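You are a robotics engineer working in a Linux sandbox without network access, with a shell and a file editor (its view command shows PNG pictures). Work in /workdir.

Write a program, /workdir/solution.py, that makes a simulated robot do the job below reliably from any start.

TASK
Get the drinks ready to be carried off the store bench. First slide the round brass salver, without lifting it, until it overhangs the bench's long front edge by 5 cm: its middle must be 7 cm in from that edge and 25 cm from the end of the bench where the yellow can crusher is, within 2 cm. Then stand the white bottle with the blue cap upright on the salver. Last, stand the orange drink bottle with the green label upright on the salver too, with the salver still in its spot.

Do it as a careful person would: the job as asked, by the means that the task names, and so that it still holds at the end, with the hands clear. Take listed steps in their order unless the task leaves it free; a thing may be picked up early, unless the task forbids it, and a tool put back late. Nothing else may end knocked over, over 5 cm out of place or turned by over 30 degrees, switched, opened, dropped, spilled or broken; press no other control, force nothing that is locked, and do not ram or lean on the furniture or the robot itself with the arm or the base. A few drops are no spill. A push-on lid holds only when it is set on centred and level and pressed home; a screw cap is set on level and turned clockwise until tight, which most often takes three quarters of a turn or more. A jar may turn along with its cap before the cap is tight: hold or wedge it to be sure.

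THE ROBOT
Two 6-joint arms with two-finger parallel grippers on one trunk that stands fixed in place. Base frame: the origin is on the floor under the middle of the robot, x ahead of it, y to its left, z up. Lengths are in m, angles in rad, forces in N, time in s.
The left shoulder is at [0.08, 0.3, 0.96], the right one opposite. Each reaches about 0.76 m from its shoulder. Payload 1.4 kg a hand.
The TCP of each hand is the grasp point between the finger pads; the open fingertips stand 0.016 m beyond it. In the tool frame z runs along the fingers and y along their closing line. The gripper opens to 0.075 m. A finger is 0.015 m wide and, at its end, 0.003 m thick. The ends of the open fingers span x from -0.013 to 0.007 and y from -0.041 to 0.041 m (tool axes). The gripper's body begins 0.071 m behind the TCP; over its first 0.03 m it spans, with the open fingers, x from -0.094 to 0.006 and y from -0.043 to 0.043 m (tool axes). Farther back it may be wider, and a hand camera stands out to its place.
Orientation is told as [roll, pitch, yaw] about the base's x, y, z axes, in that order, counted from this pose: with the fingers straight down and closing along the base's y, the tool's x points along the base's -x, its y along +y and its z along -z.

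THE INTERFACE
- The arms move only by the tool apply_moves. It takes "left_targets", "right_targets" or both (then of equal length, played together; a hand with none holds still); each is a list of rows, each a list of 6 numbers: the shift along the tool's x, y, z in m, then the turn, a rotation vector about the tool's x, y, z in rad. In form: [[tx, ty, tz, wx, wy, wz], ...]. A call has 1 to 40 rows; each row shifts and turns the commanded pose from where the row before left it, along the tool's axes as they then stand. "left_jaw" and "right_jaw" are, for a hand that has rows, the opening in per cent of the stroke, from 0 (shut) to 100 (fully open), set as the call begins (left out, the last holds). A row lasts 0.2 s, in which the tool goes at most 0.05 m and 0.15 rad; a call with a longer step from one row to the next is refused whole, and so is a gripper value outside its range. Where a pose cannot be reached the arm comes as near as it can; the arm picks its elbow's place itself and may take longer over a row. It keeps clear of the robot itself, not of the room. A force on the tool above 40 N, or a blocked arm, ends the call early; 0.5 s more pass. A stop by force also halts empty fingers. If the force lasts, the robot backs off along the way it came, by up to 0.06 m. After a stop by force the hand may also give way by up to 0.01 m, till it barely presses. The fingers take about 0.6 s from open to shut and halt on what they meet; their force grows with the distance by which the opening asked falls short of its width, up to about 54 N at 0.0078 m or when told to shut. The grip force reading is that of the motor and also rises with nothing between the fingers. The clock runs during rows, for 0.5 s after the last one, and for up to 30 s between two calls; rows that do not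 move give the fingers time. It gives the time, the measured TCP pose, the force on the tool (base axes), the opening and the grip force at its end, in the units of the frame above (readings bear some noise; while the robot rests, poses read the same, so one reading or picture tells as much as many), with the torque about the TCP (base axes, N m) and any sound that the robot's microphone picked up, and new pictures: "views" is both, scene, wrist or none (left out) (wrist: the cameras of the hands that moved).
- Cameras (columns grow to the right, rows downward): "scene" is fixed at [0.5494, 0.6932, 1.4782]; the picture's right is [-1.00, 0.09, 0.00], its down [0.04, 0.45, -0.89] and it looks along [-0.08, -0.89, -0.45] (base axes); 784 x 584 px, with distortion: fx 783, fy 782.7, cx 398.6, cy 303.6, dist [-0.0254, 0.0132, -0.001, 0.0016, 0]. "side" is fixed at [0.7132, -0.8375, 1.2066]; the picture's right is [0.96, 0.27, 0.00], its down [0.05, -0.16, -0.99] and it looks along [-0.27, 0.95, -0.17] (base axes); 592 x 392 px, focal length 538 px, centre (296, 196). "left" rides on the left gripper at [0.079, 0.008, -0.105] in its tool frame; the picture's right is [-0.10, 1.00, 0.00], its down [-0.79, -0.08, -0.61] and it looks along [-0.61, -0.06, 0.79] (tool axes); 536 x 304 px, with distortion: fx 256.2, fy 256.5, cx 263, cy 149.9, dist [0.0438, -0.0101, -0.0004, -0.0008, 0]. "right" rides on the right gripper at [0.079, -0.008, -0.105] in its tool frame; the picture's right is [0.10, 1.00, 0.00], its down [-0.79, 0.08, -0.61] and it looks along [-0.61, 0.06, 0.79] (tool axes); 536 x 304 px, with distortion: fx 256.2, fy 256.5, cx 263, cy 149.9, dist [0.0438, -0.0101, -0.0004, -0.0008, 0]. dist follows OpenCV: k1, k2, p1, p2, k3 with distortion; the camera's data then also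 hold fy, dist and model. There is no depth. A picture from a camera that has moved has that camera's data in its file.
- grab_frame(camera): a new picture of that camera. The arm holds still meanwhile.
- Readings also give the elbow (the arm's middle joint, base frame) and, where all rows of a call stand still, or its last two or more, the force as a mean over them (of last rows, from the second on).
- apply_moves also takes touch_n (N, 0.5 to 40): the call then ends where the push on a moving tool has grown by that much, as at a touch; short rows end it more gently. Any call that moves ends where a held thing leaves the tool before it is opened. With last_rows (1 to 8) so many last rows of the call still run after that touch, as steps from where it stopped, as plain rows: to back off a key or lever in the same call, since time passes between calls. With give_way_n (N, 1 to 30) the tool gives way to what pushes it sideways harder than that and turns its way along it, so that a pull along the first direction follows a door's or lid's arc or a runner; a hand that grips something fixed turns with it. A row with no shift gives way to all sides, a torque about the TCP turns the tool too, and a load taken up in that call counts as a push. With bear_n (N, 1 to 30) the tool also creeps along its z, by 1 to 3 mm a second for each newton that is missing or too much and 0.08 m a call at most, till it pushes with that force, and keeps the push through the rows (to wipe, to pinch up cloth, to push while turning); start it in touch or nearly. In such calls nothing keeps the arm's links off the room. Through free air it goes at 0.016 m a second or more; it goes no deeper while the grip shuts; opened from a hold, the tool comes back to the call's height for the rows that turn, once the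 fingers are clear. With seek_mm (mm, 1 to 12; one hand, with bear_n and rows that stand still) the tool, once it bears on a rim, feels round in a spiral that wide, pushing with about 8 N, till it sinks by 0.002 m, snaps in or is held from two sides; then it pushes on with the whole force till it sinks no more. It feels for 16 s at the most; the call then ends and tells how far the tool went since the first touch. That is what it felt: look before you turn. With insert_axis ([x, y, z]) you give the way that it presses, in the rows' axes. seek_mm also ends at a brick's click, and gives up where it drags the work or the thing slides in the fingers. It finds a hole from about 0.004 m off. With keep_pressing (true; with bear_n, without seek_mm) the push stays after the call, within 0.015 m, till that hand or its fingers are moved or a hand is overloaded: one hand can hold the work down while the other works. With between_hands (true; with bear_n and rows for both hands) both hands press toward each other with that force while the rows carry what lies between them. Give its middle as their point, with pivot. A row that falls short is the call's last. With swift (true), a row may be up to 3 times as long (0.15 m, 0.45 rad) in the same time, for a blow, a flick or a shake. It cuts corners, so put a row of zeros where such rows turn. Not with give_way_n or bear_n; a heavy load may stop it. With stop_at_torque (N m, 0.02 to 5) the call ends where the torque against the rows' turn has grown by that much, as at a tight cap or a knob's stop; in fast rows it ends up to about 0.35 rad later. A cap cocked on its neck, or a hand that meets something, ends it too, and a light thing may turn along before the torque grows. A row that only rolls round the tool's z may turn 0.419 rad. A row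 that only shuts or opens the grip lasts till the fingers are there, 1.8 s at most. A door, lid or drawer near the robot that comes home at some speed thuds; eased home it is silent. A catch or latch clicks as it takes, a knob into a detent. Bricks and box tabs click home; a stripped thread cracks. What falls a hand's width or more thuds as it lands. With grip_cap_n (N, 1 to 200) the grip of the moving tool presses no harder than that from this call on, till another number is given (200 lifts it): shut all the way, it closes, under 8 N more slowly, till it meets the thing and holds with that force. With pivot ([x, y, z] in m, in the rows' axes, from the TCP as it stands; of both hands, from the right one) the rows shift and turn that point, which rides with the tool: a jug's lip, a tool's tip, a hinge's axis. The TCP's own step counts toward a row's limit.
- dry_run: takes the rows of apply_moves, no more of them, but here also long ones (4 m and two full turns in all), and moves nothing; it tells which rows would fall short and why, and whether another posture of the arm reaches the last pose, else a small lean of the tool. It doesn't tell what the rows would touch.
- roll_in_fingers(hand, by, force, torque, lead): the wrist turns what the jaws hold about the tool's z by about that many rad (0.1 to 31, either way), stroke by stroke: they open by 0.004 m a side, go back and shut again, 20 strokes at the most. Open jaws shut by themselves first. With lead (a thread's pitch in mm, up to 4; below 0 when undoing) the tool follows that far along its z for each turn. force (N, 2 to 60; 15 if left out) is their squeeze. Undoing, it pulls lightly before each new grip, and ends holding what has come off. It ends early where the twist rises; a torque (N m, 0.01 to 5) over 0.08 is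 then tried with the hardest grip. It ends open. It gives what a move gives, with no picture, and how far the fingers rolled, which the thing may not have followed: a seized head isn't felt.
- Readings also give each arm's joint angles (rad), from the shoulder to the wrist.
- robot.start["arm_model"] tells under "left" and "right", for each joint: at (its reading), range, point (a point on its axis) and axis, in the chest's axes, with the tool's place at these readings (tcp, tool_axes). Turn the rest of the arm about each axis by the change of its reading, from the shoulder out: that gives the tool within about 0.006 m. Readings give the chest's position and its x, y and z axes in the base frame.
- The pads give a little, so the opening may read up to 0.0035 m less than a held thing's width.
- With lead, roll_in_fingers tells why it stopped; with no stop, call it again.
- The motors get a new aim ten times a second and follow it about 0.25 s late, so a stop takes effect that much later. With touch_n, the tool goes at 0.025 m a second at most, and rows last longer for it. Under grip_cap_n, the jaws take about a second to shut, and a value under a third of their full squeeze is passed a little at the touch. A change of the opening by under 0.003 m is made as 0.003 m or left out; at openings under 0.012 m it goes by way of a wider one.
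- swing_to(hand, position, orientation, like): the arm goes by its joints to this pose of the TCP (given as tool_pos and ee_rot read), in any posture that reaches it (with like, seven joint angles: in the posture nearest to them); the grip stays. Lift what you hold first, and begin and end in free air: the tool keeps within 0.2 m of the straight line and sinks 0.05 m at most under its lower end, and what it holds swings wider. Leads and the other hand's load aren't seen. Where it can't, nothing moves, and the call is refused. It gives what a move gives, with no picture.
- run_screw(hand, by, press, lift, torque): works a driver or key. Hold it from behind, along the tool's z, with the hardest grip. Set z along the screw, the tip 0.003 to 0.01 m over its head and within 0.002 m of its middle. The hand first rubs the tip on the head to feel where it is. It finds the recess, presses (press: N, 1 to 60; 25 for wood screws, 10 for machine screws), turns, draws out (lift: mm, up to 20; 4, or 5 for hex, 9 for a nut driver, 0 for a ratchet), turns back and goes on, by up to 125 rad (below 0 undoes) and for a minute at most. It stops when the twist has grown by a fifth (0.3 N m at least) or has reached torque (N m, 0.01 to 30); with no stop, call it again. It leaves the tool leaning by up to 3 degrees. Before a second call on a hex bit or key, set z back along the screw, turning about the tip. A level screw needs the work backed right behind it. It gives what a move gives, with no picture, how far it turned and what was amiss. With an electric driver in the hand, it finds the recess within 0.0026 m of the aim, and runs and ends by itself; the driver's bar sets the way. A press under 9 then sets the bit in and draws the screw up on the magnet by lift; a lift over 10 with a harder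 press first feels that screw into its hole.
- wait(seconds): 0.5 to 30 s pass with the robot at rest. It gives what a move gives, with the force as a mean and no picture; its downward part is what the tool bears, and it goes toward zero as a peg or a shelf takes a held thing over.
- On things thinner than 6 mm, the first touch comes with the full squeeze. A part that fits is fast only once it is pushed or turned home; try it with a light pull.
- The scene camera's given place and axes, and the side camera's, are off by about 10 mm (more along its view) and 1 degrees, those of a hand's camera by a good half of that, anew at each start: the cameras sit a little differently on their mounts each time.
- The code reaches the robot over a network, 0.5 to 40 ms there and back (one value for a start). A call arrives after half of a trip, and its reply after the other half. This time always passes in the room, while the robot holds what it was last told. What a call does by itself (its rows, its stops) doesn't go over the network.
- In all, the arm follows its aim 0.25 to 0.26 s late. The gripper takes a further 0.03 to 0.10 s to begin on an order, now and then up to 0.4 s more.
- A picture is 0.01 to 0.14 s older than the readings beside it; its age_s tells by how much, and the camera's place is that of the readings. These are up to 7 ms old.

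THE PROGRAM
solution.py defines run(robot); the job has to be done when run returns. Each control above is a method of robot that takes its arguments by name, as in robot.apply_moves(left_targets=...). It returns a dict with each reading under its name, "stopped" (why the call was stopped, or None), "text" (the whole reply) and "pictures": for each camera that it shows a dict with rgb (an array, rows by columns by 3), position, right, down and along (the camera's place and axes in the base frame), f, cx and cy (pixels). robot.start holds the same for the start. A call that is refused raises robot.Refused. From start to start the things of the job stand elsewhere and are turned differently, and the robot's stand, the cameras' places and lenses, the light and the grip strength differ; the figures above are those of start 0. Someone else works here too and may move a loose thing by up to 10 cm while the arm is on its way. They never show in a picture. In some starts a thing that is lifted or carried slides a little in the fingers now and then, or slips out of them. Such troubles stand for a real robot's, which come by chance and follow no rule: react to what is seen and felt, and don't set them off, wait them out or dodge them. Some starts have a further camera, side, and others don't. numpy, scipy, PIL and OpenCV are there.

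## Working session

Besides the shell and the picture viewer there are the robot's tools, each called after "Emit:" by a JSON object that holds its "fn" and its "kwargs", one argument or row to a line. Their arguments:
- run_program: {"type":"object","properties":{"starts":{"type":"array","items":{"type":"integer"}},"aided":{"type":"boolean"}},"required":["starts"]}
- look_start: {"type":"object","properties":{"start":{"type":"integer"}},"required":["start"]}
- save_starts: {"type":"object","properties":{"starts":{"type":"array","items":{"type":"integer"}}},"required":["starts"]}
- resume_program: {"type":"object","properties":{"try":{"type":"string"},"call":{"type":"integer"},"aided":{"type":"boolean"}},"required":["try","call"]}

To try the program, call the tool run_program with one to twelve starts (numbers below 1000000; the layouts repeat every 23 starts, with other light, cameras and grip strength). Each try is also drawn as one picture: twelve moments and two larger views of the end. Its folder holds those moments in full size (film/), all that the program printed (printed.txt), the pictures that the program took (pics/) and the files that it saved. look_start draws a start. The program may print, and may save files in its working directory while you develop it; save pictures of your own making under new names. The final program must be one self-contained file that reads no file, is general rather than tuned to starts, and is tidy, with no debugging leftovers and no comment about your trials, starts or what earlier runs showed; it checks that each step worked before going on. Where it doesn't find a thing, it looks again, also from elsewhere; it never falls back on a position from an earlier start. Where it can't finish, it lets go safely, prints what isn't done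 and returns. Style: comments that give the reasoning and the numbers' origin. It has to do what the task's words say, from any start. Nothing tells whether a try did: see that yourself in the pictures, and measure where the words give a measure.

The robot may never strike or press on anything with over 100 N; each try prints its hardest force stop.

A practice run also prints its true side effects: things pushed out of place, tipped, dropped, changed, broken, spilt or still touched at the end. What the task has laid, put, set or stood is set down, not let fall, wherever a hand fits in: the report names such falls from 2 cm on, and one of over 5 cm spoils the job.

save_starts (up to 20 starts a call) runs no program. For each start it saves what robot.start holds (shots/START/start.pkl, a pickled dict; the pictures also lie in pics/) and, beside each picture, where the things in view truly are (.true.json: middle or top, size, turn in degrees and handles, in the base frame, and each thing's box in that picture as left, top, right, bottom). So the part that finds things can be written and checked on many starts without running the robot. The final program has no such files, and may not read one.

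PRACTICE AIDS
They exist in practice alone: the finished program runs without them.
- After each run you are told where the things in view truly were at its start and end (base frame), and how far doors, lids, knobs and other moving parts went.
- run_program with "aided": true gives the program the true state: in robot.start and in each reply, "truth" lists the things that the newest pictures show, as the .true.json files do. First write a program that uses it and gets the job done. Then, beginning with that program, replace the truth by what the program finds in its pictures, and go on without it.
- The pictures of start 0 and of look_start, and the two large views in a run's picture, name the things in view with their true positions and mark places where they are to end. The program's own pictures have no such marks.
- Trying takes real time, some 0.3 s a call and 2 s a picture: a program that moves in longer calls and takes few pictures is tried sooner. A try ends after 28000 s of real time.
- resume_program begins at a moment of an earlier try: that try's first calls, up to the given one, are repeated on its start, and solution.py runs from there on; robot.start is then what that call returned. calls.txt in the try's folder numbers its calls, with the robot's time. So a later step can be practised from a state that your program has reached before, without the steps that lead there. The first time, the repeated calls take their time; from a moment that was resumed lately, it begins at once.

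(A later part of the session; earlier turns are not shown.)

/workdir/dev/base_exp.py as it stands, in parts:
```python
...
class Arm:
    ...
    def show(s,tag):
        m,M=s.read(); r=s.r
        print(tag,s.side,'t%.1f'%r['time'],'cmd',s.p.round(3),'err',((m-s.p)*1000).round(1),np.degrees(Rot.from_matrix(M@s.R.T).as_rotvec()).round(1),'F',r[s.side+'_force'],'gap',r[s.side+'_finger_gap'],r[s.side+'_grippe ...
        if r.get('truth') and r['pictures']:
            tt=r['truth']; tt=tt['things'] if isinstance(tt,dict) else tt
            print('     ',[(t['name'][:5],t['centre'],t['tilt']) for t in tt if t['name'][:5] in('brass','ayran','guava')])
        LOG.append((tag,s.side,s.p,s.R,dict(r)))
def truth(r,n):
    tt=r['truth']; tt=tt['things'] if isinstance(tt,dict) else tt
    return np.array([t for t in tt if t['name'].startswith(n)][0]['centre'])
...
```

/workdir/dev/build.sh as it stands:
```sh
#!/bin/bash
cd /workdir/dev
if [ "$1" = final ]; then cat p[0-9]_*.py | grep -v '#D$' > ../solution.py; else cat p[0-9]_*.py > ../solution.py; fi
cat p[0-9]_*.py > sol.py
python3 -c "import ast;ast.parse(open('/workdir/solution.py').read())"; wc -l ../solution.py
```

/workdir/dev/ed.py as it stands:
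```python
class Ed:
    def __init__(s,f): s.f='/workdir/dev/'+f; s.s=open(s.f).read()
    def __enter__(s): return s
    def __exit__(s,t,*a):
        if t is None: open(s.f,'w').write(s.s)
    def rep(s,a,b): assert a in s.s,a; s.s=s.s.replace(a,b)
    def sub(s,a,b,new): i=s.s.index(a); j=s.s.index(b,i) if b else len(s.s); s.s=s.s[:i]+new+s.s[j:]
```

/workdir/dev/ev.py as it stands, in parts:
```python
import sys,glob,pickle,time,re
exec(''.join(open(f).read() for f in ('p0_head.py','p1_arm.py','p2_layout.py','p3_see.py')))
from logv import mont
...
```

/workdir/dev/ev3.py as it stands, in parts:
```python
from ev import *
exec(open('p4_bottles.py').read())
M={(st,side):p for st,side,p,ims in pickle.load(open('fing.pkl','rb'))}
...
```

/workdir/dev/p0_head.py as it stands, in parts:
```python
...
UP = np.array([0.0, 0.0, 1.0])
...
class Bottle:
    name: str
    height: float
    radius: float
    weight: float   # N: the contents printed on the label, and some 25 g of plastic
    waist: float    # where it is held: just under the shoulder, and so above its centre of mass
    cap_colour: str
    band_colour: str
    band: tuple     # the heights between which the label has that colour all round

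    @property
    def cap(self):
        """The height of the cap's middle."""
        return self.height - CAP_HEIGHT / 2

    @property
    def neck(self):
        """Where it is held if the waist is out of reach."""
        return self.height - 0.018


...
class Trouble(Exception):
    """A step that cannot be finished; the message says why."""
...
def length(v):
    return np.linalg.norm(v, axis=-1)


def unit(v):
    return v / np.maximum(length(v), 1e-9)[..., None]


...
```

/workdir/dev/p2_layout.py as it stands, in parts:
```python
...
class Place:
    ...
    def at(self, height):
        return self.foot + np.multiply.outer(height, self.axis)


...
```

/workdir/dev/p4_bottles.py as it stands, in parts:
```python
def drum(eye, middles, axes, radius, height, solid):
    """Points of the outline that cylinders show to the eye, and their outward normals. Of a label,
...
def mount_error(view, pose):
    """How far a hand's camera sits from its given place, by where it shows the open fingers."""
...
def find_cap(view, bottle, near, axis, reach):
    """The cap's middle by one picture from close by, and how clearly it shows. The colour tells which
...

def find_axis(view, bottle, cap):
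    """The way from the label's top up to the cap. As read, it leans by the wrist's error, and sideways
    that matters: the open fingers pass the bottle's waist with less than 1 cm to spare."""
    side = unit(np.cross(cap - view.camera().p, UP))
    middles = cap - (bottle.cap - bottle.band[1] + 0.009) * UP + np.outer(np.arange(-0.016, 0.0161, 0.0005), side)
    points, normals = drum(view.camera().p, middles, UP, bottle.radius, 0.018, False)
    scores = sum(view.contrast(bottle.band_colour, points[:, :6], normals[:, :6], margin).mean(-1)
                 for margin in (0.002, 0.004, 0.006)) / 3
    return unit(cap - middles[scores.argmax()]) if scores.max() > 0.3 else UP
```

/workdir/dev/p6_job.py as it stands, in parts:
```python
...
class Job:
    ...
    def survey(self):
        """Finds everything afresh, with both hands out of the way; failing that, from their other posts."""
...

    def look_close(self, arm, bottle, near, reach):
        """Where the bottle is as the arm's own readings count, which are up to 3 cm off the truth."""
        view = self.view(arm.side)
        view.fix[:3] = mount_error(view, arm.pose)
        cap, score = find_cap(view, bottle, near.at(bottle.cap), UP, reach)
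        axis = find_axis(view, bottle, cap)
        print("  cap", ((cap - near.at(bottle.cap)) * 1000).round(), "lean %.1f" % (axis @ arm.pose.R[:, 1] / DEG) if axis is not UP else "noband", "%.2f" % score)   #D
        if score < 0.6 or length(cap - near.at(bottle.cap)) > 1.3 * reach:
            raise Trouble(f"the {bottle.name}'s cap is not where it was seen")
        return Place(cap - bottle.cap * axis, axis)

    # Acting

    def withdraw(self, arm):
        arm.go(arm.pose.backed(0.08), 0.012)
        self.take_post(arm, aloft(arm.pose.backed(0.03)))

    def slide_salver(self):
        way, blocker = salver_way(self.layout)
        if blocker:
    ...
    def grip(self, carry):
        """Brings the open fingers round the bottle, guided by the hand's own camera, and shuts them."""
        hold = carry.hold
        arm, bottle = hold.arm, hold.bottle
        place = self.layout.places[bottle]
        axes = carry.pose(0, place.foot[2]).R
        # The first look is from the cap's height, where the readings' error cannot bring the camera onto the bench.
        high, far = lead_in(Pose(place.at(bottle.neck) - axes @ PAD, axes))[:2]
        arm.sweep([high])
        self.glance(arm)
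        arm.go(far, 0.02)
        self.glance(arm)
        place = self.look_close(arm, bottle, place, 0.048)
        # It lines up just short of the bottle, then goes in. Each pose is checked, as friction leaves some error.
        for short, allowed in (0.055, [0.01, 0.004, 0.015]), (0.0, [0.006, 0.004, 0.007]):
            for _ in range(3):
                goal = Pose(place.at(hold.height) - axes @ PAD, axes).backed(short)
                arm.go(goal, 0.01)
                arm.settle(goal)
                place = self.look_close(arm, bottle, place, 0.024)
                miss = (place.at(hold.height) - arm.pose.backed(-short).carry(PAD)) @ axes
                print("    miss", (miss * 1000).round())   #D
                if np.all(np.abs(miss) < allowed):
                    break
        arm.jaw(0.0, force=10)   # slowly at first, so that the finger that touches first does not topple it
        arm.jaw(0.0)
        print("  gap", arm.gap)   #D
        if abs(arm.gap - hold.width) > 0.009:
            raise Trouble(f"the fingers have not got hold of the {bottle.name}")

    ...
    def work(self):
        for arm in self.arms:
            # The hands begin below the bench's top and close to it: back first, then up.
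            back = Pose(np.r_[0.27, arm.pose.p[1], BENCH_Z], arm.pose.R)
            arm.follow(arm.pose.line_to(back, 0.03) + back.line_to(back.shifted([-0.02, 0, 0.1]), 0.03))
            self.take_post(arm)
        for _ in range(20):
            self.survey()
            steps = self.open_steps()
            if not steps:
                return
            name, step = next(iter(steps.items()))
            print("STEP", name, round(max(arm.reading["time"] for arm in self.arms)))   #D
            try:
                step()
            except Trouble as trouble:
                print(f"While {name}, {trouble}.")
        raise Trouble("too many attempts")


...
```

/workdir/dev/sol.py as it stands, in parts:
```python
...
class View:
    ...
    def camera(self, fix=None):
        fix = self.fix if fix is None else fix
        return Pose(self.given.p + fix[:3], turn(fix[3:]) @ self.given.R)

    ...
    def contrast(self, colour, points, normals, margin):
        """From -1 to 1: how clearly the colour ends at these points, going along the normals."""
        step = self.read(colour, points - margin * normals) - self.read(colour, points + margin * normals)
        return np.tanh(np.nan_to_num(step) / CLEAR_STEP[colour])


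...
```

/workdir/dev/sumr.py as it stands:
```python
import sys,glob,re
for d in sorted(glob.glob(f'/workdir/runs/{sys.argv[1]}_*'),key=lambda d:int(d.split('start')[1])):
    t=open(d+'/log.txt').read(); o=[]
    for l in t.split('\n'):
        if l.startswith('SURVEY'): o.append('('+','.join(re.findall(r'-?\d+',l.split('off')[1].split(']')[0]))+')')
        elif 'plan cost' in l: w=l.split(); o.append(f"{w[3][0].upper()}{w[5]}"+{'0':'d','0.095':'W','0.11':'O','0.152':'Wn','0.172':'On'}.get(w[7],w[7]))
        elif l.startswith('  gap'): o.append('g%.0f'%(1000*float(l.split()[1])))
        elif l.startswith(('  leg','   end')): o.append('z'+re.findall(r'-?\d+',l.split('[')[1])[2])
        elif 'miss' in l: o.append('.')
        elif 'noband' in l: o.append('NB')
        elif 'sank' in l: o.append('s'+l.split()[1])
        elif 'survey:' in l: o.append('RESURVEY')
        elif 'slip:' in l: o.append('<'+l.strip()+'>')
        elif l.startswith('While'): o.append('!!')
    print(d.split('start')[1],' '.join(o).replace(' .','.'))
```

View /workdir/pics/c.jpg

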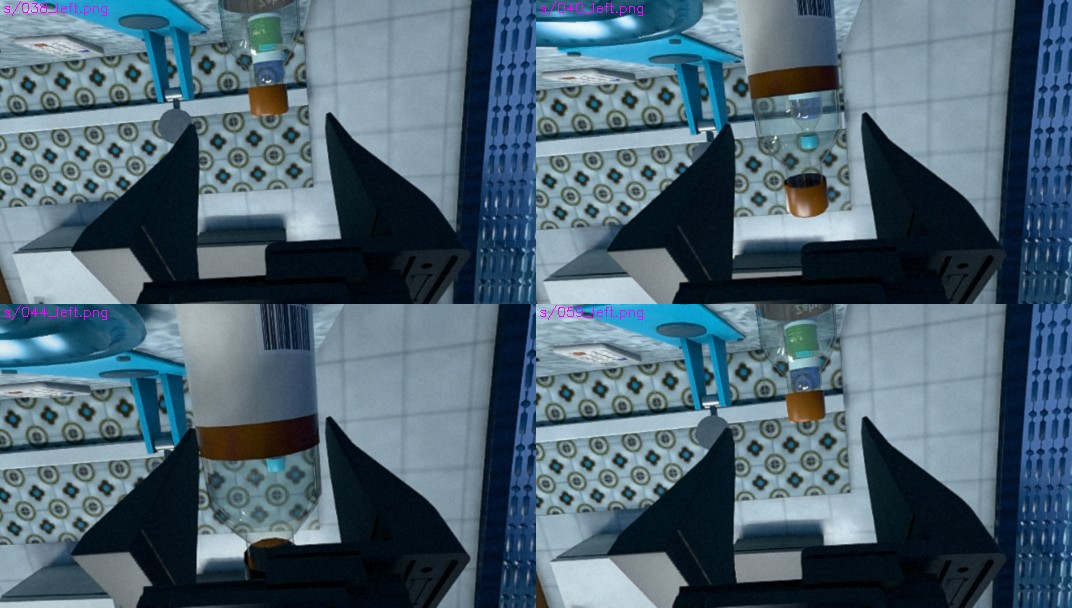

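```bash
cd /workdir/dev && cat > /tmp/e.py <<'EOF'
import sys; sys.path.insert(0,'/workdir/dev')
from ed import Ed
with Ed('p4_bottles.py') as e:
    e.sub('def find_axis', None, '''def find_band(view, bottle, near):
    """The middle of the label's coloured band, looked for to either side of near; None if it does not show."""
    side = unit(np.cross(near - view.camera().p, UP))
    middles = near + np.outer(np.arange(-0.016, 0.0161, 0.0005), side)
    points, normals = drum(view.camera().p, middles, UP, bottle.radius, 0.018, False)
    scores = sum(view.contrast(bottle.band_colour, points[:, :6], normals[:, :6], margin).mean(-1)
                 for margin in (0.002, 0.004, 0.006)) / 3
    print("    band %.2f" % scores.max(), round(1000 * (middles[scores.argmax()] - near) @ side))   #D
    return middles[scores.argmax()] if scores.max() > 0.3 else None


''')
with Ed('p0_head.py') as e:
    e.rep('''    @property
    def neck(self):''','''    @property
    def stripe(self):
        """The height of the middle of the band's top 18 mm, which is all that the white bottle has."""
        return self.band[1] - 0.009

    @property
    def neck(self):''')
with Ed('p6_job.py') as e:
    e.sub('    def look_close', '    # Acting', '''    def look_close(self, arm, bottle, near, reach, cap_in_view=True):
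        """Where the bottle is as the arm's own readings count, which are up to 3 cm off the truth. As
        read, it also leans by the wrist's error, and sideways that matters: the open fingers pass
        the bottle's waist with less than 1 cm to spare."""
        view = self.view(arm.side)
        view.fix[:3] = mount_error(view, arm.pose)
        if not cap_in_view:
            band = find_band(view, bottle, near.at(bottle.stripe))
            if band is None:
                raise Trouble(f"the {bottle.name} is not between the fingers")
            return Place(band - bottle.stripe * near.axis, near.axis)
        cap, score = find_cap(view, bottle, near.at(bottle.cap), UP, reach)
        print("  cap", ((cap - near.at(bottle.cap)) * 1000).round(), "%.2f" % score)   #D
        if score < 0.6 or length(cap - near.at(bottle.cap)) > 1.3 * reach:
            raise Trouble(f"the {bottle.name}'s cap is not where it was seen")
        band = find_band(view, bottle, cap - (bottle.cap - bottle.stripe) * UP)
        axis = UP if band is None else unit(cap - band)
        return Place(cap - bottle.cap * axis, axis)

''')
    e.rep('place = self.look_close(arm, bottle, place, 0.024)', 'place = self.look_close(arm, bottle, place, 0.024, short > 0 or hold.height == bottle.neck)')
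    e.rep('''        for _ in range(20):
            self.survey()''','''        for _ in range(9):
            self.survey()''')
EOF
python3 /tmp/e.py && ./build.sh
```

```text
1151 ../solution.py
```

Emit:
{"fn": "run_program", "kwargs": {
  "starts": [2,4,8,11]
}}

```text
start 2: the program ran to its end; ended at 129 s after 80 calls; force stops 0; side effects: none; picture: runs/012_start2/film.png
truly, at the start (base frame, m): brass salver middle [0.503, 0.053, 0.909], turned 174.0 degrees; ayran bottle middle [0.471, 0.28, 0.985], turned 125.0 degrees; guava drink bottle middle [0.775, 0.263, 0.995], turned 73.0 degrees; two-unit coin middle [0.52, -0.67, 0.901], turned 90.0 degrees; store bench door 2 middle [0.433, -0.44, 0.483], turned to 0.0 degrees (shut 0.0, open 88.0)
truly, at the end (base frame, m): brass salver middle [0.465, 0.102, 0.909], turned 176.0 degrees; ayran bottle middle [0.471, 0.06, 1.003], turned 98.0 degrees; guava drink bottle middle [0.464, 0.159, 1.013], turned 55.0 degrees
truly, parts that move: store bench door 2 turns from 0 (shut) to 88 (open) degrees: 0 at the start, 0 to 0 on the way, 0 at the end; can crusher lever turns from 0 (shut) to 88 (open) degrees: -0 at the start, -0 to -0 on the way, -0 at the end

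start 4: the program ran to its end; ended at 229 s after 156 calls; force stops 0; side effects: none; picture: runs/012_start4/film.png
truly, at the start (base frame, m): brass salver middle [0.558, -0.136, 0.909], turned 11.0 degrees; ayran bottle middle [0.53, 0.216, 0.985], turned 6.0 degrees; guava drink bottle middle [0.736, 0.077, 0.995], turned -9.0 degrees
truly, at the end (base frame, m): brass salver middle [0.519, -0.005, 0.909], turned 8.0 degrees; store bench top [0.72, -0.8, 0.9], turned 90.0 degrees; ayran bottle middle [0.526, -0.046, 1.003], turned -17.0 degrees; guava drink bottle middle [0.515, 0.044, 1.013], turned -54.0 degrees
truly, parts that move: can crusher lever turns from 0 (shut) to 88 (open) degrees: -0 at the start, -0 to -0 on the way, -0 at the end
While standing the white bottle on the salver, the left arm was stopped: stopped in row 3 (left hand): the held thing left the tool; the commanded pos
While standing the white bottle on the salver, the left arm was stopped: stopped in row 2 (left hand): the held thing left the tool; the commanded pos
While standing the orange bottle on the salver, the left arm was stopped: stopped in row 4 (left hand): the held thing left the tool; the commanded po

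start 8: the program ran to its end; ended at 227 s after 139 calls; force stops 0; side effects: none; picture: runs/012_start8/film.png
truly, at the start (base frame, m): brass salver middle [0.464, -0.154, 0.909], turned -94.0 degrees; ayran bottle middle [0.593, 0.193, 0.985], turned -16.0 degrees; guava drink bottle middle [0.618, 0.275, 0.995], turned 1.0 degrees
truly, at the end (base frame, m): brass salver middle [0.421, 0.049, 0.909], turned -89.0 degrees; store bench top [0.62, -0.75, 0.9], turned 90.0 degrees; ayran bottle middle [0.422, 0.004, 1.003], turned -75.0 degrees; guava drink bottle middle [0.422, 0.101, 1.013], turned -56.0 degrees
truly, parts that move: can crusher lever turns from 0 (shut) to 88 (open) degrees: -0 at the start, -0 to -0 on the way, -0 at the end

start 11: the program ran to its end; ended at 160 s after 101 calls; force stops 0; side effects: none; picture: runs/012_start11/film.png
truly, at the start (base frame, m): brass salver middle [0.506, -0.162, 0.909], turned -180.0 degrees; ayran bottle middle [0.644, 0.277, 0.985], turned 89.0 degrees; guava drink bottle middle [0.63, 0.135, 0.995], turned -24.0 degrees
truly, at the end (base frame, m): brass salver middle [0.463, 0.05, 0.909], turned 172.0 degrees; store bench top [0.67, -0.75, 0.9], turned 90.0 degrees; ayran bottle middle [0.467, 0.004, 1.003], turned 56.0 degrees; guava drink bottle middle [0.465, 0.098, 1.013], turned -63.0 degrees
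truly, parts that move: can crusher lever turns from 0 (shut) to 88 (open) degrees: -0 at the start, -0 to -0 on the way, -0 at the end
```

```bash
cd /workdir/dev && python3 sumr.py 012; cat ../runs/012_start8/log.txt; cat ../runs/012_start4/log.txt | cut -c1-200
```

```text
2 (39,-48) L49d (1,3) L24W.. g53 z0 z7 s1 (2,3) L0On.. g27 z-12 z-12 z-4 z4 s1 (1,2)
4 (45,-130) R49d (4,-2) L24W.. g54 <slip: gap 0.0266 here 0 safe 0 of 19> !! (4,-3) L24W.. g54 z-1 <slip: gap 0.0262 here 2 safe 2 of 19> !! (3,-3) L24W.. g54 z-1 z14 s1 (4,-3) L0On.. g27 z-11 <slip: gap 0.0 here 5 safe 5 of 17> !! (4,-3) L13O.. g57 z-2 z-12 z-2 z6 s7 (4,-2)
8 (48,-205) R49d (9,3) L55d (10,2) L55d (10,-1) L55d (6,-3) L24W.. g53 z-5 z4 z1 z5 s1 (7,-3) L24O.. g57 z-5 z1 z6 z2 s2 (7,-3)
11 (42,-210) R49d (11,-11) L49d (-1,1) L24W.... g53 z-4 z7 z2 z8 s1 (-1,2) L30O.. g57 z-6 z-6 s1 (-1,0)
  shares [0.5 0.7 0.7 0.8 0.9 0.9 0.8 0.7 0.8 0.6 0.7 0.8] yaw -0.2
SURVEY salver [ 0.461 -0.156] off [  48. -205.] corner [0.343 0.299] plate [0.358 0.303]
   white bottle [0.592 0.187 0.9  ] 1.75
   orange bottle [0.62  0.269 0.9  ] 1.36
STEP sliding the salver to its spot 14
  plan cost 1.5 right dip 49 h 0 [0. 0.] [ 0.461 -0.156  0.412  0.049  0.412  0.049]
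  glance 0 1.46/1.46; 0 1.33/1.33; 3 1.28/1.28;
  touch [ 4.  1. -0.]
  drag end [6. 6. 2.] [5.0, -0.1, 7.3]
  shares [0.9 0.7 0.7 0.8 0.9 0.9 0.6 0.6 0.5 0.6 0.7 0.7] yaw -0.3
SURVEY salver [0.424 0.054] off [9. 3.] corner [0.346 0.302] plate [0.358 0.302]
   white bottle [0.595 0.19  0.9  ] 1.78
   orange bottle [0.623 0.272 0.9  ] 1.63
STEP sliding the salver to its spot 50
  plan cost 0.4 left dip 55 h 0 [0. 0.] [0.424 0.054 0.415 0.051 0.415 0.051]
  glance 5 1.67/1.66; 0 1.18/1.16; 13 0.83/0.81;
  touch [ 6. -5.  3.]
  drag end [ 5. -0. -0.] [8.4, 0.2, 10.6]
  shares [0.8 0.6 0.7 0.8 0.9 0.9 0.6 0.6 0.5 0.6 0.7 0.7] yaw -0.3
SURVEY salver [0.424 0.052] off [10.  2.] corner [0.345 0.301] plate [0.358 0.301]
   white bottle [0.594 0.189 0.9  ] 1.77
   orange bottle [0.621 0.271 0.9  ] 1.64
STEP sliding the salver to its spot 80
  plan cost 0.4 left dip 55 h 0 [0. 0.] [0.424 0.052 0.414 0.05  0.414 0.05 ]
  glance 3 1.69/1.61; 0 1.18/1.16; 13 0.83/0.81;
  touch [ 7. -4.  3.]
  drag end [ 4. -1. -0.] [5.1, 1.2, 9.9]
  shares [0.8 0.7 0.7 0.8 0.9 0.9 0.6 0.6 0.5 0.6 0.7 0.8] yaw -0.2
SURVEY salver [0.423 0.048] off [10. -1.] corner [0.344 0.3  ] plate [0.358 0.302]
   white bottle [0.592 0.189 0.9  ] 1.77
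   orange bottle [0.62  0.271 0.9  ] 1.64
STEP sliding the salver to its spot 111
  plan cost 0.4 left dip 55 h 0 [0. 0.] [0.423 0.048 0.413 0.05  0.413 0.05 ]
  glance 4 1.70/1.60; 0 1.20/1.18; 19 0.79/0.72;
  touch [ 5. -4.  4.]
  drag end [-1. -1. -0.] [4.2, -0.6, 9.8]
  shares [0.8 0.7 0.6 0.8 0.9 0.9 0.6 0.6 0.5 0.6 0.7 0.8] yaw -0.2
SURVEY salver [0.42  0.047] off [ 6. -3.] corner [0.345 0.301] plate [0.358 0.302]
   white bottle [0.593 0.19  0.9  ] 1.77
   orange bottle [0.621 0.272 0.9  ] 1.64
STEP standing the white bottle on the salver 142
  plan cost 5.0 left dip 24 h 0.095 [30.  0.] [ 0.593  0.19   0.506  0.095  0.419 -0.001]
  glance 4 1.70/1.64; 0 1.16/1.16; 4 1.14/1.10;
  glance 4 1.70/1.63; 3 0.95/0.90; 8 0.76/0.68;
  cap [4. 3. 7.] 0.93
    band 0.05 3
  cap [-6.  1. -1.] 0.89
    band 0.48 4
    miss [ 3. -0. -6.]
    band 0.34 4
    miss [ 1. -3. -0.]
  gap 0.0528
  leg 0.920 [ 0. -2. -5.] 0.0528
   end [2. 1. 4.] 0.0528
  leg 0.938 [-0.  1.  1.] 0.0528
   end [ 1. -1.  5.] 0.0528
  sank 1 0.0528
  down [-1.  0.  2.]
  shares [0.6 0.5 0.6 0.8 0.9 0.9 0.5 0.6 0.5 0.8 0.7 0.7] yaw -0.2
SURVEY salver [0.423 0.049] off [ 7. -3.] corner [0.347 0.302] plate [0.359 0.301]
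   white bottle [0.424 0.001 0.918] 1.84
   orange bottle [0.624 0.275 0.9  ] 1.94
STEP standing the orange bottle on the salver 186
  plan cost 1.7 left dip 24 h 0.11 [  0. -30.] [0.624 0.275 0.523 0.186 0.423 0.097]
  glance 5 1.58/1.47; 0 1.29/1.29; 6 1.55/1.51;
  glance 5 1.58/1.47; 0 1.29/1.29; 7 1.62/1.57;
  cap [-4. -1.  9.] 0.99
    band 0.00 -16
  cap [1. 2. 1.] 0.94
    band 0.65 3
    miss [-1. -1.  1.]
    band 0.70 -2
    miss [ 2.  2. -1.]
  gap 0.0567
  leg 0.920 [ 0. -0. -5.] 0.0567
   end [4. 1. 1.] 0.0567
  leg 0.938 [-0. -1.  6.] 0.0567
   end [5. 3. 2.] 0.0567
  sank 2 0.0567
  down [-0. -2.  0.]
  shares [0.6 0.5 0.5 0.8 0.9 0.9 0.5 0.6 0.4 0.9 0.9 0.8] yaw -0.2
SURVEY salver [0.425 0.049] off [ 7. -3.] corner [0.349 0.302] plate [0.359 0.302]
   white bottle [0.426 0.001 0.918] 1.89
   orange bottle [0.427 0.101 0.918] 1.53
Done: the salver is in its spot with both bottles upright on it.
  shares [0.9 0.8 0.8 0.8 0.7 0.7 0.6 1.  0.8 0.6 1.  0.8] yaw 0.8
SURVEY salver [ 0.568 -0.137] off [  45. -130.] corner [0.449 0.242] plate [0.357 0.297]
   white bottle [0.535 0.206 0.9  ] 1.57
   orange bottle [0.744 0.077 0.9  ] 2.24
STEP sliding the salver to its spot 15
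  plan cost 1.9 right dip 49 h 0 [0. 0.] [ 0.533 -0.137  0.488 -0.007  0.488 -0.007]
  glance 5 1.32/1.22; 1 1.16/1.16; 2 1.40/1.40;
  touch [ 4.  1. -4.]
  drag end [4. 3. 1.] [1.4, -1.6, 8.4]
  shares [0.7 0.8 0.8 0.9 0.7 0.7 0.5 0.8 0.7 0.6 1.  0.8] yaw 0.5
SURVEY salver [ 0.523 -0.006] off [ 4. -2.] corner [0.447 0.246] plate [0.356 0.299]
   white bottle [0.534 0.21  0.9  ] 1.41
   orange bottle [0.741 0.078 0.9  ] 2.31
STEP standing the white bottle on the salver 49
  plan cost 0.5 left dip 24 h 0.095 [0. 0.] [ 0.534  0.21   0.529  0.078  0.523 -0.054]
  glance 4 1.77/1.66; 2 0.80/0.80; 1 1.55/1.55;
  glance 4 1.78/1.67; 2 0.78/0.78; 1 1.55/1.55;
  cap [1. 7. 4.] 0.95
    band 0.00 -16
  cap [-1. -3.  1.] 0.76
    band 0.59 -2
    miss [-1. -1. -2.]
    band 0.37 3
    miss [ 4. -3. -1.]
  gap 0.0536
  slip: gap 0.0266 here 0 safe 0 of 19
While standing the white bottle on the salver, the left arm was stopped: stopped in row 3 (left hand): the held thing left the tool; the commanded pose is now the measured one.
  shares [0.7 0.8 0.8 0.9 0.7 0.7 0.5 0.7 0.7 0.6 1.  0.7] yaw 0.7
SURVEY salver [ 0.526 -0.006] off [ 4. -3.] corner [0.449 0.246] plate [0.357 0.299]
   white bottle [0.532 0.208 0.9  ] 1.42
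   orange bottle [0.744 0.078 0.9  ] 2.31
STEP standing the white bottle on the salver 80
  plan cost 0.5 left dip 24 h 0.095 [0. 0.] [ 0.532  0.208  0.529  0.077  0.527 -0.054]
  glance 4 1.77/1.68; 0 0.81/0.81; 2 1.56/1.56;
  glance 4 1.77/1.68; 0 0.79/0.79; 2 1.55/1.55;
  cap [-4.  8.  4.] 0.94
    band 0.00 -16
  cap [ 2. -4.  2.] 0.78
    band 0.63 -1
    miss [-5. -1.  1.]
    band 0.45 2
    miss [ 0. -3. -1.]
  gap 0.0536
  leg 0.920 [-1.  0. -1.] 0.0536
  slip: gap 0.0262 here 2 safe 2 of 19
While standing the white bottle on the salver, the left arm was stopped: stopped in row 2 (left hand): the held thing left the tool; the commanded pose is now the measured one.
  shares [0.7 0.8 0.8 0.9 0.7 0.8 0.5 0.7 0.7 0.5 1.  0.9] yaw 0.5
SURVEY salver [ 0.522 -0.005] off [ 3. -3.] corner [0.447 0.247] plate [0.356 0.298]
   white bottle [0.523 0.184 0.9  ] 1.77
   orange bottle [0.74  0.079 0.9  ] 2.26
STEP standing the white bottle on the salver 112
  plan cost 0.5 left dip 24 h 0.095 [0. 0.] [ 0.523  0.184  0.523  0.065  0.523 -0.053]
  glance 4 1.77/1.65; 2 1.14/1.12; 1 1.54/1.54;
  glance 4 1.77/1.65; 2 1.13/1.10; 1 1.54/1.54;
  cap [-2.  6.  4.] 0.96
    band 0.16 -2
  cap [ 2. -3.  1.] 0.73
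    band 0.64 0
    miss [-2. -1.  2.]
    band 0.43 -1
    miss [-1.  1. -1.]
  gap 0.0536
  leg 0.938 [-0. -1. -1.] 0.0536
   end [-0.  4. 14.] 0.0536
  sank 1 0.0536
  down [ 3. -2.  2.]
  shares [0.6 0.7 0.7 0.9 0.7 0.8 0.5 0.7 0.7 0.7 1.  0.9] yaw 0.4
SURVEY salver [ 0.524 -0.006] off [ 4. -3.] corner [0.448 0.247] plate [0.356 0.299]
   white bottle [ 0.529 -0.048  0.918] 1.63
   orange bottle [0.741 0.078 0.9  ] 2.27
STEP standing the orange bottle on the salver 151
  plan cost 7.3 left dip 0 h 0.172 [0. 0.] [0.741 0.078 0.632 0.06  0.523 0.042]
  glance 4 1.66/1.55; 3 1.08/1.02; 1 1.57/1.57;
  glance 4 1.64/1.56; 3 1.09/1.01; 1 1.54/1.54;
  cap [-5. -1.  6.] 0.95
    band 0.00 -16
  cap [-2. -1. -1.] 0.96
    band 0.00 -16
    miss [ 0. -3. -2.]
  cap [ 2. -2.  1.] 0.97
    band 0.00 -16
    miss [-0. -2.  2.]
  gap 0.0266
  leg 0.930 [  1.   0. -11.] 0.0266
  slip: gap 0.0 here 5 safe 5 of 17
While standing the orange bottle on the salver, the left arm was stopped: stopped in row 4 (left hand): the held thing left the tool; the commanded pose is now the measured one.
  shares [0.6 0.7 0.7 0.9 0.7 0.7 0.5 0.6 0.7 0.7 1.  0.9] yaw 0.3
SURVEY salver [ 0.525 -0.006] off [ 4. -3.] corner [0.45  0.247] plate [0.356 0.299]
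   white bottle [ 0.531 -0.049  0.918] 1.64
   orange bottle [0.711 0.068 0.9  ] 2.04
STEP standing the orange bottle on the salver 188
  plan cost 5.7 left dip 13 h 0.11 [  0. -30.] [0.711 0.068 0.618 0.079 0.525 0.042]
  glance 4 1.66/1.56; 3 1.09/1.02; 1 1.43/1.43;
  glance 4 1.65/1.56; 3 1.09/1.02; 1 1.41/1.41;
  cap [-13.   1.   5.] 0.98
    band 0.00 -16
  cap [ 5. -5.  3.] 0.94
    band 0.67 -3
    miss [-7. -1.  6.]
    band 0.67 1
    miss [-2. -1. -1.]
  gap 0.0566
  leg 0.930 [ 1. -1. -2.] 0.0566
   end [  2.  -3. -12.] 0.0566
  leg 0.938 [-2. -0. -2.] 0.0566
   end [4. 4. 6.] 0.0566
  sank 7 0.0566
  down [-2.  0. -1.]
  shares [0.6 0.7 0.6 0.9 0.9 0.8 0.5 0.8 0.7 0.7 1.  0.8] yaw 0.5
SURVEY salver [ 0.524 -0.005] off [ 4. -2.] corner [0.447 0.247] plate [0.356 0.298]
   white bottle [ 0.529 -0.048  0.918] 1.63
   orange bottle [0.519 0.042 0.918] 2.22
Done: the salver is in its spot with both bottles upright on it.
```

View /workdir/runs/012_start4/film.png

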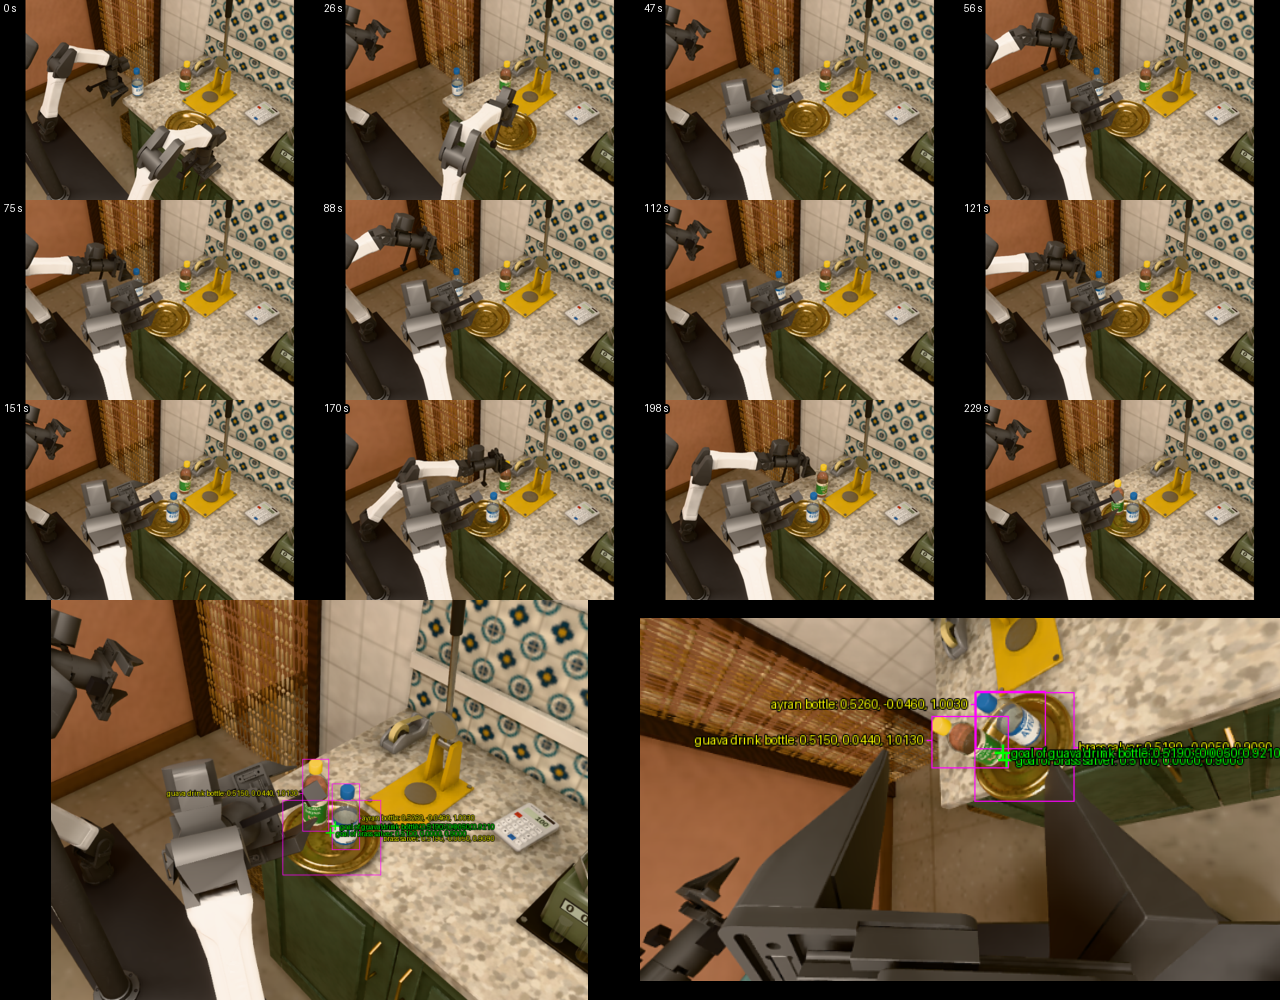

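```bash
cd /workdir/dev && for s in 8 12; do echo == $s; grep -n -B7 -A4 "has been moved" ../runs/011_start$s/log.txt | cut -c1-150; done; grep -h "drag end\|SURVEY\|touch" ../runs/011_start{0,16,35,12,11}/log.txt | cut -c1-70 | awk '/touch/{print prev; print; getline; print; getline; print; print ""} {prev=$0}'
```

```text
== 8
1-  shares [0.5 0.8 0.7 0.9 0.9 0.9 0.8 0.7 0.8 0.6 0.7 0.8] yaw -0.2
2-SURVEY salver [ 0.462 -0.155] off [  49. -205.] corner [0.344 0.3  ] plate [0.358 0.302]
3-   white bottle [0.592 0.188 0.9  ] 1.76
4-   orange bottle [0.621 0.27  0.9  ] 1.38
5-STEP sliding the salver to its spot 14
6-  plan cost 1.5 right dip 49 h 0 [0. 0.] [ 0.462 -0.155  0.413  0.05   0.413  0.05 ]
7-  glance 61 1.33/0.26; 1 1.33/1.33; 3 1.28/1.28;
8:While sliding the salver to its spot, the salver has been moved.
9-  shares [0.3 0.7 0.8 0.8 0.9 0.9 0.8 0.6 0.7 0.6 0.7 0.8] yaw -0.1
10-SURVEY salver [ 0.474 -0.231] off [  62. -281.] corner [0.343 0.301] plate [0.359 0.303]
11-   white bottle [0.592 0.188 0.9  ] 1.81
12-   orange bottle [0.62  0.271 0.9  ] 1.6
== 12
1-  shares [0.4 0.7 0.8 0.9 0.9 0.9 0.8 0.8 0.8 0.7 0.9 0.8] yaw -0.2
2-SURVEY salver [ 0.509 -0.213] off [  50. -202.] corner [0.39  0.239] plate [0.357 0.3  ]
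3-   white bottle [0.504 0.187 0.9  ] 1.71
4-   orange bottle [0.738 0.207 0.9  ] 2.38
5-STEP sliding the salver to its spot 15
6-  plan cost 1.3 right dip 49 h 0 [0. 0.] [ 0.509 -0.213  0.459 -0.011  0.459 -0.011]
7-  glance 20 1.46/1.01; 0 1.32/1.32; 0 1.68/1.68;
8:While sliding the salver to its spot, the salver has been moved.
9-  shares [0.5 0.8 0.5 0.9 0.9 0.8 1.  0.8 0.8 0.7 0.9 0.8] yaw -0.4
10-SURVEY salver [ 0.561 -0.273] off [ 103. -262.] corner [0.389 0.239] plate [0.359 0.3  ]
11-   white bottle [0.503 0.186 0.9  ] 1.82
12-   orange bottle [0.739 0.205 0.9  ] 2.52
SURVEY salver [ 0.522 -0.246] off [  50. -205.] corner [0.4   0.208] p
  touch [ 3.  1. -6.]
  drag end [5. 2. 1.] [1.8, -3.2, 7.2]
SURVEY salver [ 0.478 -0.042] off [ 7. -0.] corner [0.399 0.208] plate

SURVEY salver [ 0.482 -0.044] off [14. -6.] corner [0.396 0.211] plate
  touch [ 5.  2. -4.]
  drag end [-1.  3. -1.] [2.5, 0.2, 8.2]
SURVEY salver [ 0.469 -0.035] off [-1.  4.] corner [0.399 0.211] plate

SURVEY salver [ 0.468 -0.034] off [-3.  6.] corner [0.402 0.21 ] plate
  touch [ 2.  1. -4.]
  drag end [ 3. -1. -0.] [-2.0, 2.4, 9.9]
SURVEY salver [ 0.471 -0.045] off [-0. -3.] corner [0.399 0.207] plate

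SURVEY salver [ 0.494 -0.079] off [  36. -129.] corner [0.389 0.301] p
  touch [8. 8. 9.]
  drag end [5. 4. 2.] [6.0, 1.1, 12.1]
SURVEY salver [0.474 0.051] off [13. -6.] corner [0.392 0.307] plate [

SURVEY salver [0.474 0.051] off [13. -6.] corner [0.392 0.307] plate [
  touch [ 7. -5.  2.]
  drag end [-1. -0. -1.] [2.0, -0.6, 8.3]
SURVEY salver [0.46  0.059] off [-1.  2.] corner [0.392 0.307] plate [

SURVEY salver [ 0.523 -0.201] off [  55. -201.] corner [0.398 0.25 ] p
  touch [11.  3.  9.]
  drag end [3. 5. 1.] [2.4, -2.6, 10.6]
SURVEY salver [ 0.482 -0.005] off [13. -8.] corner [0.4   0.254] plate

SURVEY salver [ 0.482 -0.005] off [13. -8.] corner [0.4   0.254] plate
  touch [ 9.  9. 10.]
  drag end [ 0.  3. -0.] [5.2, 0.1, 11.6]
SURVEY salver [0.476 0.009] off [7. 5.] corner [0.399 0.254] plate [0.

SURVEY salver [0.476 0.009] off [7. 5.] corner [0.399 0.254] plate [0.
  touch [ 6. -6.  3.]
  drag end [ 4.  2. -0.] [4.9, 2.7, 13.2]
SURVEY salver [0.477 0.007] off [8. 4.] corner [0.4   0.253] plate [0.

SURVEY salver [0.477 0.007] off [8. 4.] corner [0.4   0.253] plate [0.
  touch [ 5. -5.  3.]
  drag end [ 3.  1. -0.] [5.6, 2.0, 10.9]
SURVEY salver [0.474 0.007] off [6. 3.] corner [0.399 0.254] plate [0.

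SURVEY salver [ 0.561 -0.273] off [ 103. -262.] corner [0.389 0.239] p
  touch [11.  1. 10.]
  drag end [3. 2. 0.] [1.7, -4.2, 9.1]
SURVEY salver [ 0.477 -0.043] off [ 16. -33.] corner [0.393 0.241] pla

SURVEY salver [ 0.477 -0.043] off [ 16. -33.] corner [0.393 0.241] pla
  touch [ 7.  6. 10.]
  drag end [-0.  7.  0.] [5.7, -0.4, 11.2]
SURVEY salver [ 0.465 -0.004] off [3. 4.] corner [0.394 0.243] plate [

SURVEY salver [ 0.501 -0.163] off [  42. -211.] corner [0.389 0.297] p
  touch [11.  3.  9.]
  drag end [-1.  9.  1.] [0.7, -4.7, 8.3]
SURVEY salver [0.47  0.039] off [ 9. -9.] corner [0.392 0.299] plate [

SURVEY salver [0.47  0.039] off [ 9. -9.] corner [0.392 0.299] plate [
  touch [ 6. -5.  2.]
  drag end [-1.  1. -1.] [1.2, -3.1, 9.5]
SURVEY salver [0.46  0.048] off [ 1. -2.] corner [0.39  0.299] plate [
```

```bash
cd /workdir/dev && grep -h "SURVEY\|shares" ../runs/011_start0/log.txt | paste - - | cut -c1-170; for s in 2 4 8 11 12 16 35; do python3 sumr.py 011 | grep "^$s " | grep -o "([-0-9,]*)" | tr -d '\n'; echo; done
```

```text
  shares [0.7 0.8 0.6 0.8 0.9 0.8 0.8 0.8 0.8 0.  1.  0.6] yaw 0.5	SURVEY salver [ 0.522 -0.246] off [  50. -205.] corner [0.4   0.208] plate [0.356 0.3  ]
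  shares [0.5 0.8 0.7 0.7 0.9 0.8 0.6 0.5 0.7 0.  1.  0.7] yaw 0.4	SURVEY salver [ 0.478 -0.042] off [ 7. -0.] corner [0.399 0.208] plate [0.357 0.3  ]
  shares [0.6 0.8 0.7 0.7 0.9 0.8 0.6 0.5 0.7 0.  1.  0.7] yaw 0.4	SURVEY salver [ 0.48  -0.042] off [7. 0.] corner [0.401 0.207] plate [0.358 0.3  ]
  shares [0.5 0.8 0.6 0.7 0.9 0.8 0.5 0.5 0.8 0.  1.  0.7] yaw 0.5	SURVEY salver [ 0.482 -0.044] off [14. -6.] corner [0.396 0.211] plate [0.359 0.308]
  shares [0.6 0.7 0.6 0.7 0.9 0.8 0.4 0.4 0.6 0.  1.  0.7] yaw 0.1	SURVEY salver [ 0.469 -0.035] off [-1.  4.] corner [0.399 0.211] plate [0.358 0.305]
  shares [0.6 0.7 0.6 0.7 0.9 0.8 0.4 0.5 0.6 0.  1.  0.6] yaw -0.4	SURVEY salver [ 0.469 -0.035] off [-3.  4.] corner [0.404 0.211] plate [0.356 0.304]
  shares [0.6 0.7 0.6 0.8 0.9 0.8 0.4 0.5 0.6 0.  1.  0.7] yaw -0.2	SURVEY salver [ 0.47  -0.035] off [-2.  3.] corner [0.403 0.213] plate [0.357 0.306]
  shares [0.5 0.7 0.6 0.8 0.9 0.8 0.4 0.4 0.7 0.  1.  0.7] yaw -0.3	SURVEY salver [ 0.468 -0.034] off [-3.  6.] corner [0.402 0.21 ] plate [0.356 0.302]
  shares [0.5 0.8 0.7 0.7 0.9 0.8 0.5 0.5 0.6 0.  1.  0.7] yaw 0.5	SURVEY salver [ 0.471 -0.045] off [-0. -3.] corner [0.399 0.207] plate [0.358 0.301]
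  shares [0.6 0.8 0.7 0.7 0.9 0.8 0.5 0.5 0.7 0.  1.  0.7] yaw 0.4	SURVEY salver [ 0.473 -0.043] off [-0. -0.] corner [0.402 0.206] plate [0.358 0.3  ]
  shares [0.5 0.8 0.7 0.7 0.9 0.8 0.5 0.5 0.6 0.  1.  0.7] yaw 0.5	SURVEY salver [ 0.472 -0.044] off [ 0. -2.] corner [0.4   0.207] plate [0.358 0.301]
  shares [0.6 0.8 0.7 0.7 0.9 0.8 0.5 0.6 0.7 0.  1.  0.6] yaw 0.5	SURVEY salver [ 0.472 -0.044] off [ 0. -2.] corner [0.4   0.207] plate [0.358 0.301]
  shares [0.6 0.8 0.7 0.7 0.9 0.8 0.5 0.5 0.7 0.  1.  0.7] yaw 0.4	SURVEY salver [ 0.473 -0.043] off [ 0. -1.] corner [0.401 0.207] plate [0.358 0.3  ]
  shares [0.5 0.8 0.7 0.7 0.9 0.8 0.5 0.5 0.7 0.  1.  0.7] yaw 0.5	SURVEY salver [ 0.472 -0.044] off [-0. -1.] corner [0.4   0.207] plate [0.358 0.301]
  shares [0.6 0.8 0.7 0.7 0.9 0.8 0.5 0.5 0.7 0.  1.  0.6] yaw 0.4	SURVEY salver [ 0.472 -0.043] off [-0. -1.] corner [0.4   0.207] plate [0.358 0.3  ]
  shares [0.6 0.8 0.7 0.7 0.9 0.8 0.5 0.5 0.7 0.  1.  0.7] yaw 0.5	SURVEY salver [ 0.473 -0.044] off [ 0. -1.] corner [0.401 0.207] plate [0.358 0.3  ]
  shares [0.6 0.8 0.7 0.7 0.9 0.8 0.5 0.5 0.7 0.  1.  0.7] yaw 0.4	SURVEY salver [ 0.473 -0.044] off [-0. -1.] corner [0.401 0.207] plate [0.358 0.3  ]
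  shares [0.6 0.8 0.7 0.7 0.9 0.8 0.5 0.5 0.7 0.  1.  0.7] yaw 0.4	SURVEY salver [ 0.473 -0.043] off [-0. -0.] corner [0.401 0.207] plate [0.358 0.3  ]
  shares [0.6 0.8 0.7 0.7 0.9 0.8 0.5 0.5 0.7 0.  1.  0.7] yaw 0.4	SURVEY salver [ 0.472 -0.044] off [ 0. -1.] corner [0.4   0.207] plate [0.358 0.3  ]
  shares [0.5 0.8 0.7 0.7 0.9 0.8 0.5 0.5 0.7 0.  1.  0.7] yaw 0.5	SURVEY salver [ 0.473 -0.045] off [-0. -1.] corner [0.401 0.206] plate [0.358 0.3  ]
(39,-48)(3,1)(3,2)(3,2)(3,2)(3,2)(3,2)(3,2)(3,2)(3,3)(3,2)(3,2)(3,2)(3,2)(3,2)(3,2)(3,1)(3,2)(3,2)(3,2)
(45,-131)(3,-0)(4,-1)(4,0)(4,0)(5,-0)(6,-0)(4,0)(5,-0)(5,-1)(5,-0)(5,0)(5,1)(5,0)(4,1)(5,0)(5,-1)(5,-1)(4,-1)(5,-0)
(49,-205)(62,-281)(14,-2)(2,1)(2,-0)(2,-0)(2,0)(2,1)(2,0)(2,1)(2,0)(2,-1)(2,1)(2,1)(2,1)(2,-0)(2,-1)(2,0)(2,-1)(2,-0)
(42,-211)(9,-9)(1,-2)(1,-2)(1,-1)(1,-1)(1,-1)(1,-2)(1,-1)(0,-2)(1,-2)(1,-1)(1,-1)(1,-1)(1,-1)(1,-1)(1,-1)(1,-1)(1,-1)(1,-1)
(50,-202)(103,-262)(16,-33)(3,4)(3,4)(4,4)(3,4)(4,3)(4,4)(3,4)(3,4)(2,4)(3,4)(4,4)(4,4)(3,4)(3,4)(4,4)(4,4)(4,4)
(36,-129)(13,-6)(-1,2)(-1,3)(-1,3)(-1,3)(-1,2)(-1,1)(-1,3)(-2,1)(-1,4)(-1,2)(-1,2)(-1,3)(-1,1)(-1,3)(-1,3)(-1,2)(-1,3)(-1,3)
(55,-201)(13,-8)(7,5)(8,4)(6,3)(6,3)(6,3)(6,3)(6,3)(6,3)(6,3)(6,3)(6,3)(6,3)(6,3)(6,3)(6,3)(6,3)(5,3)(6,2)
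```

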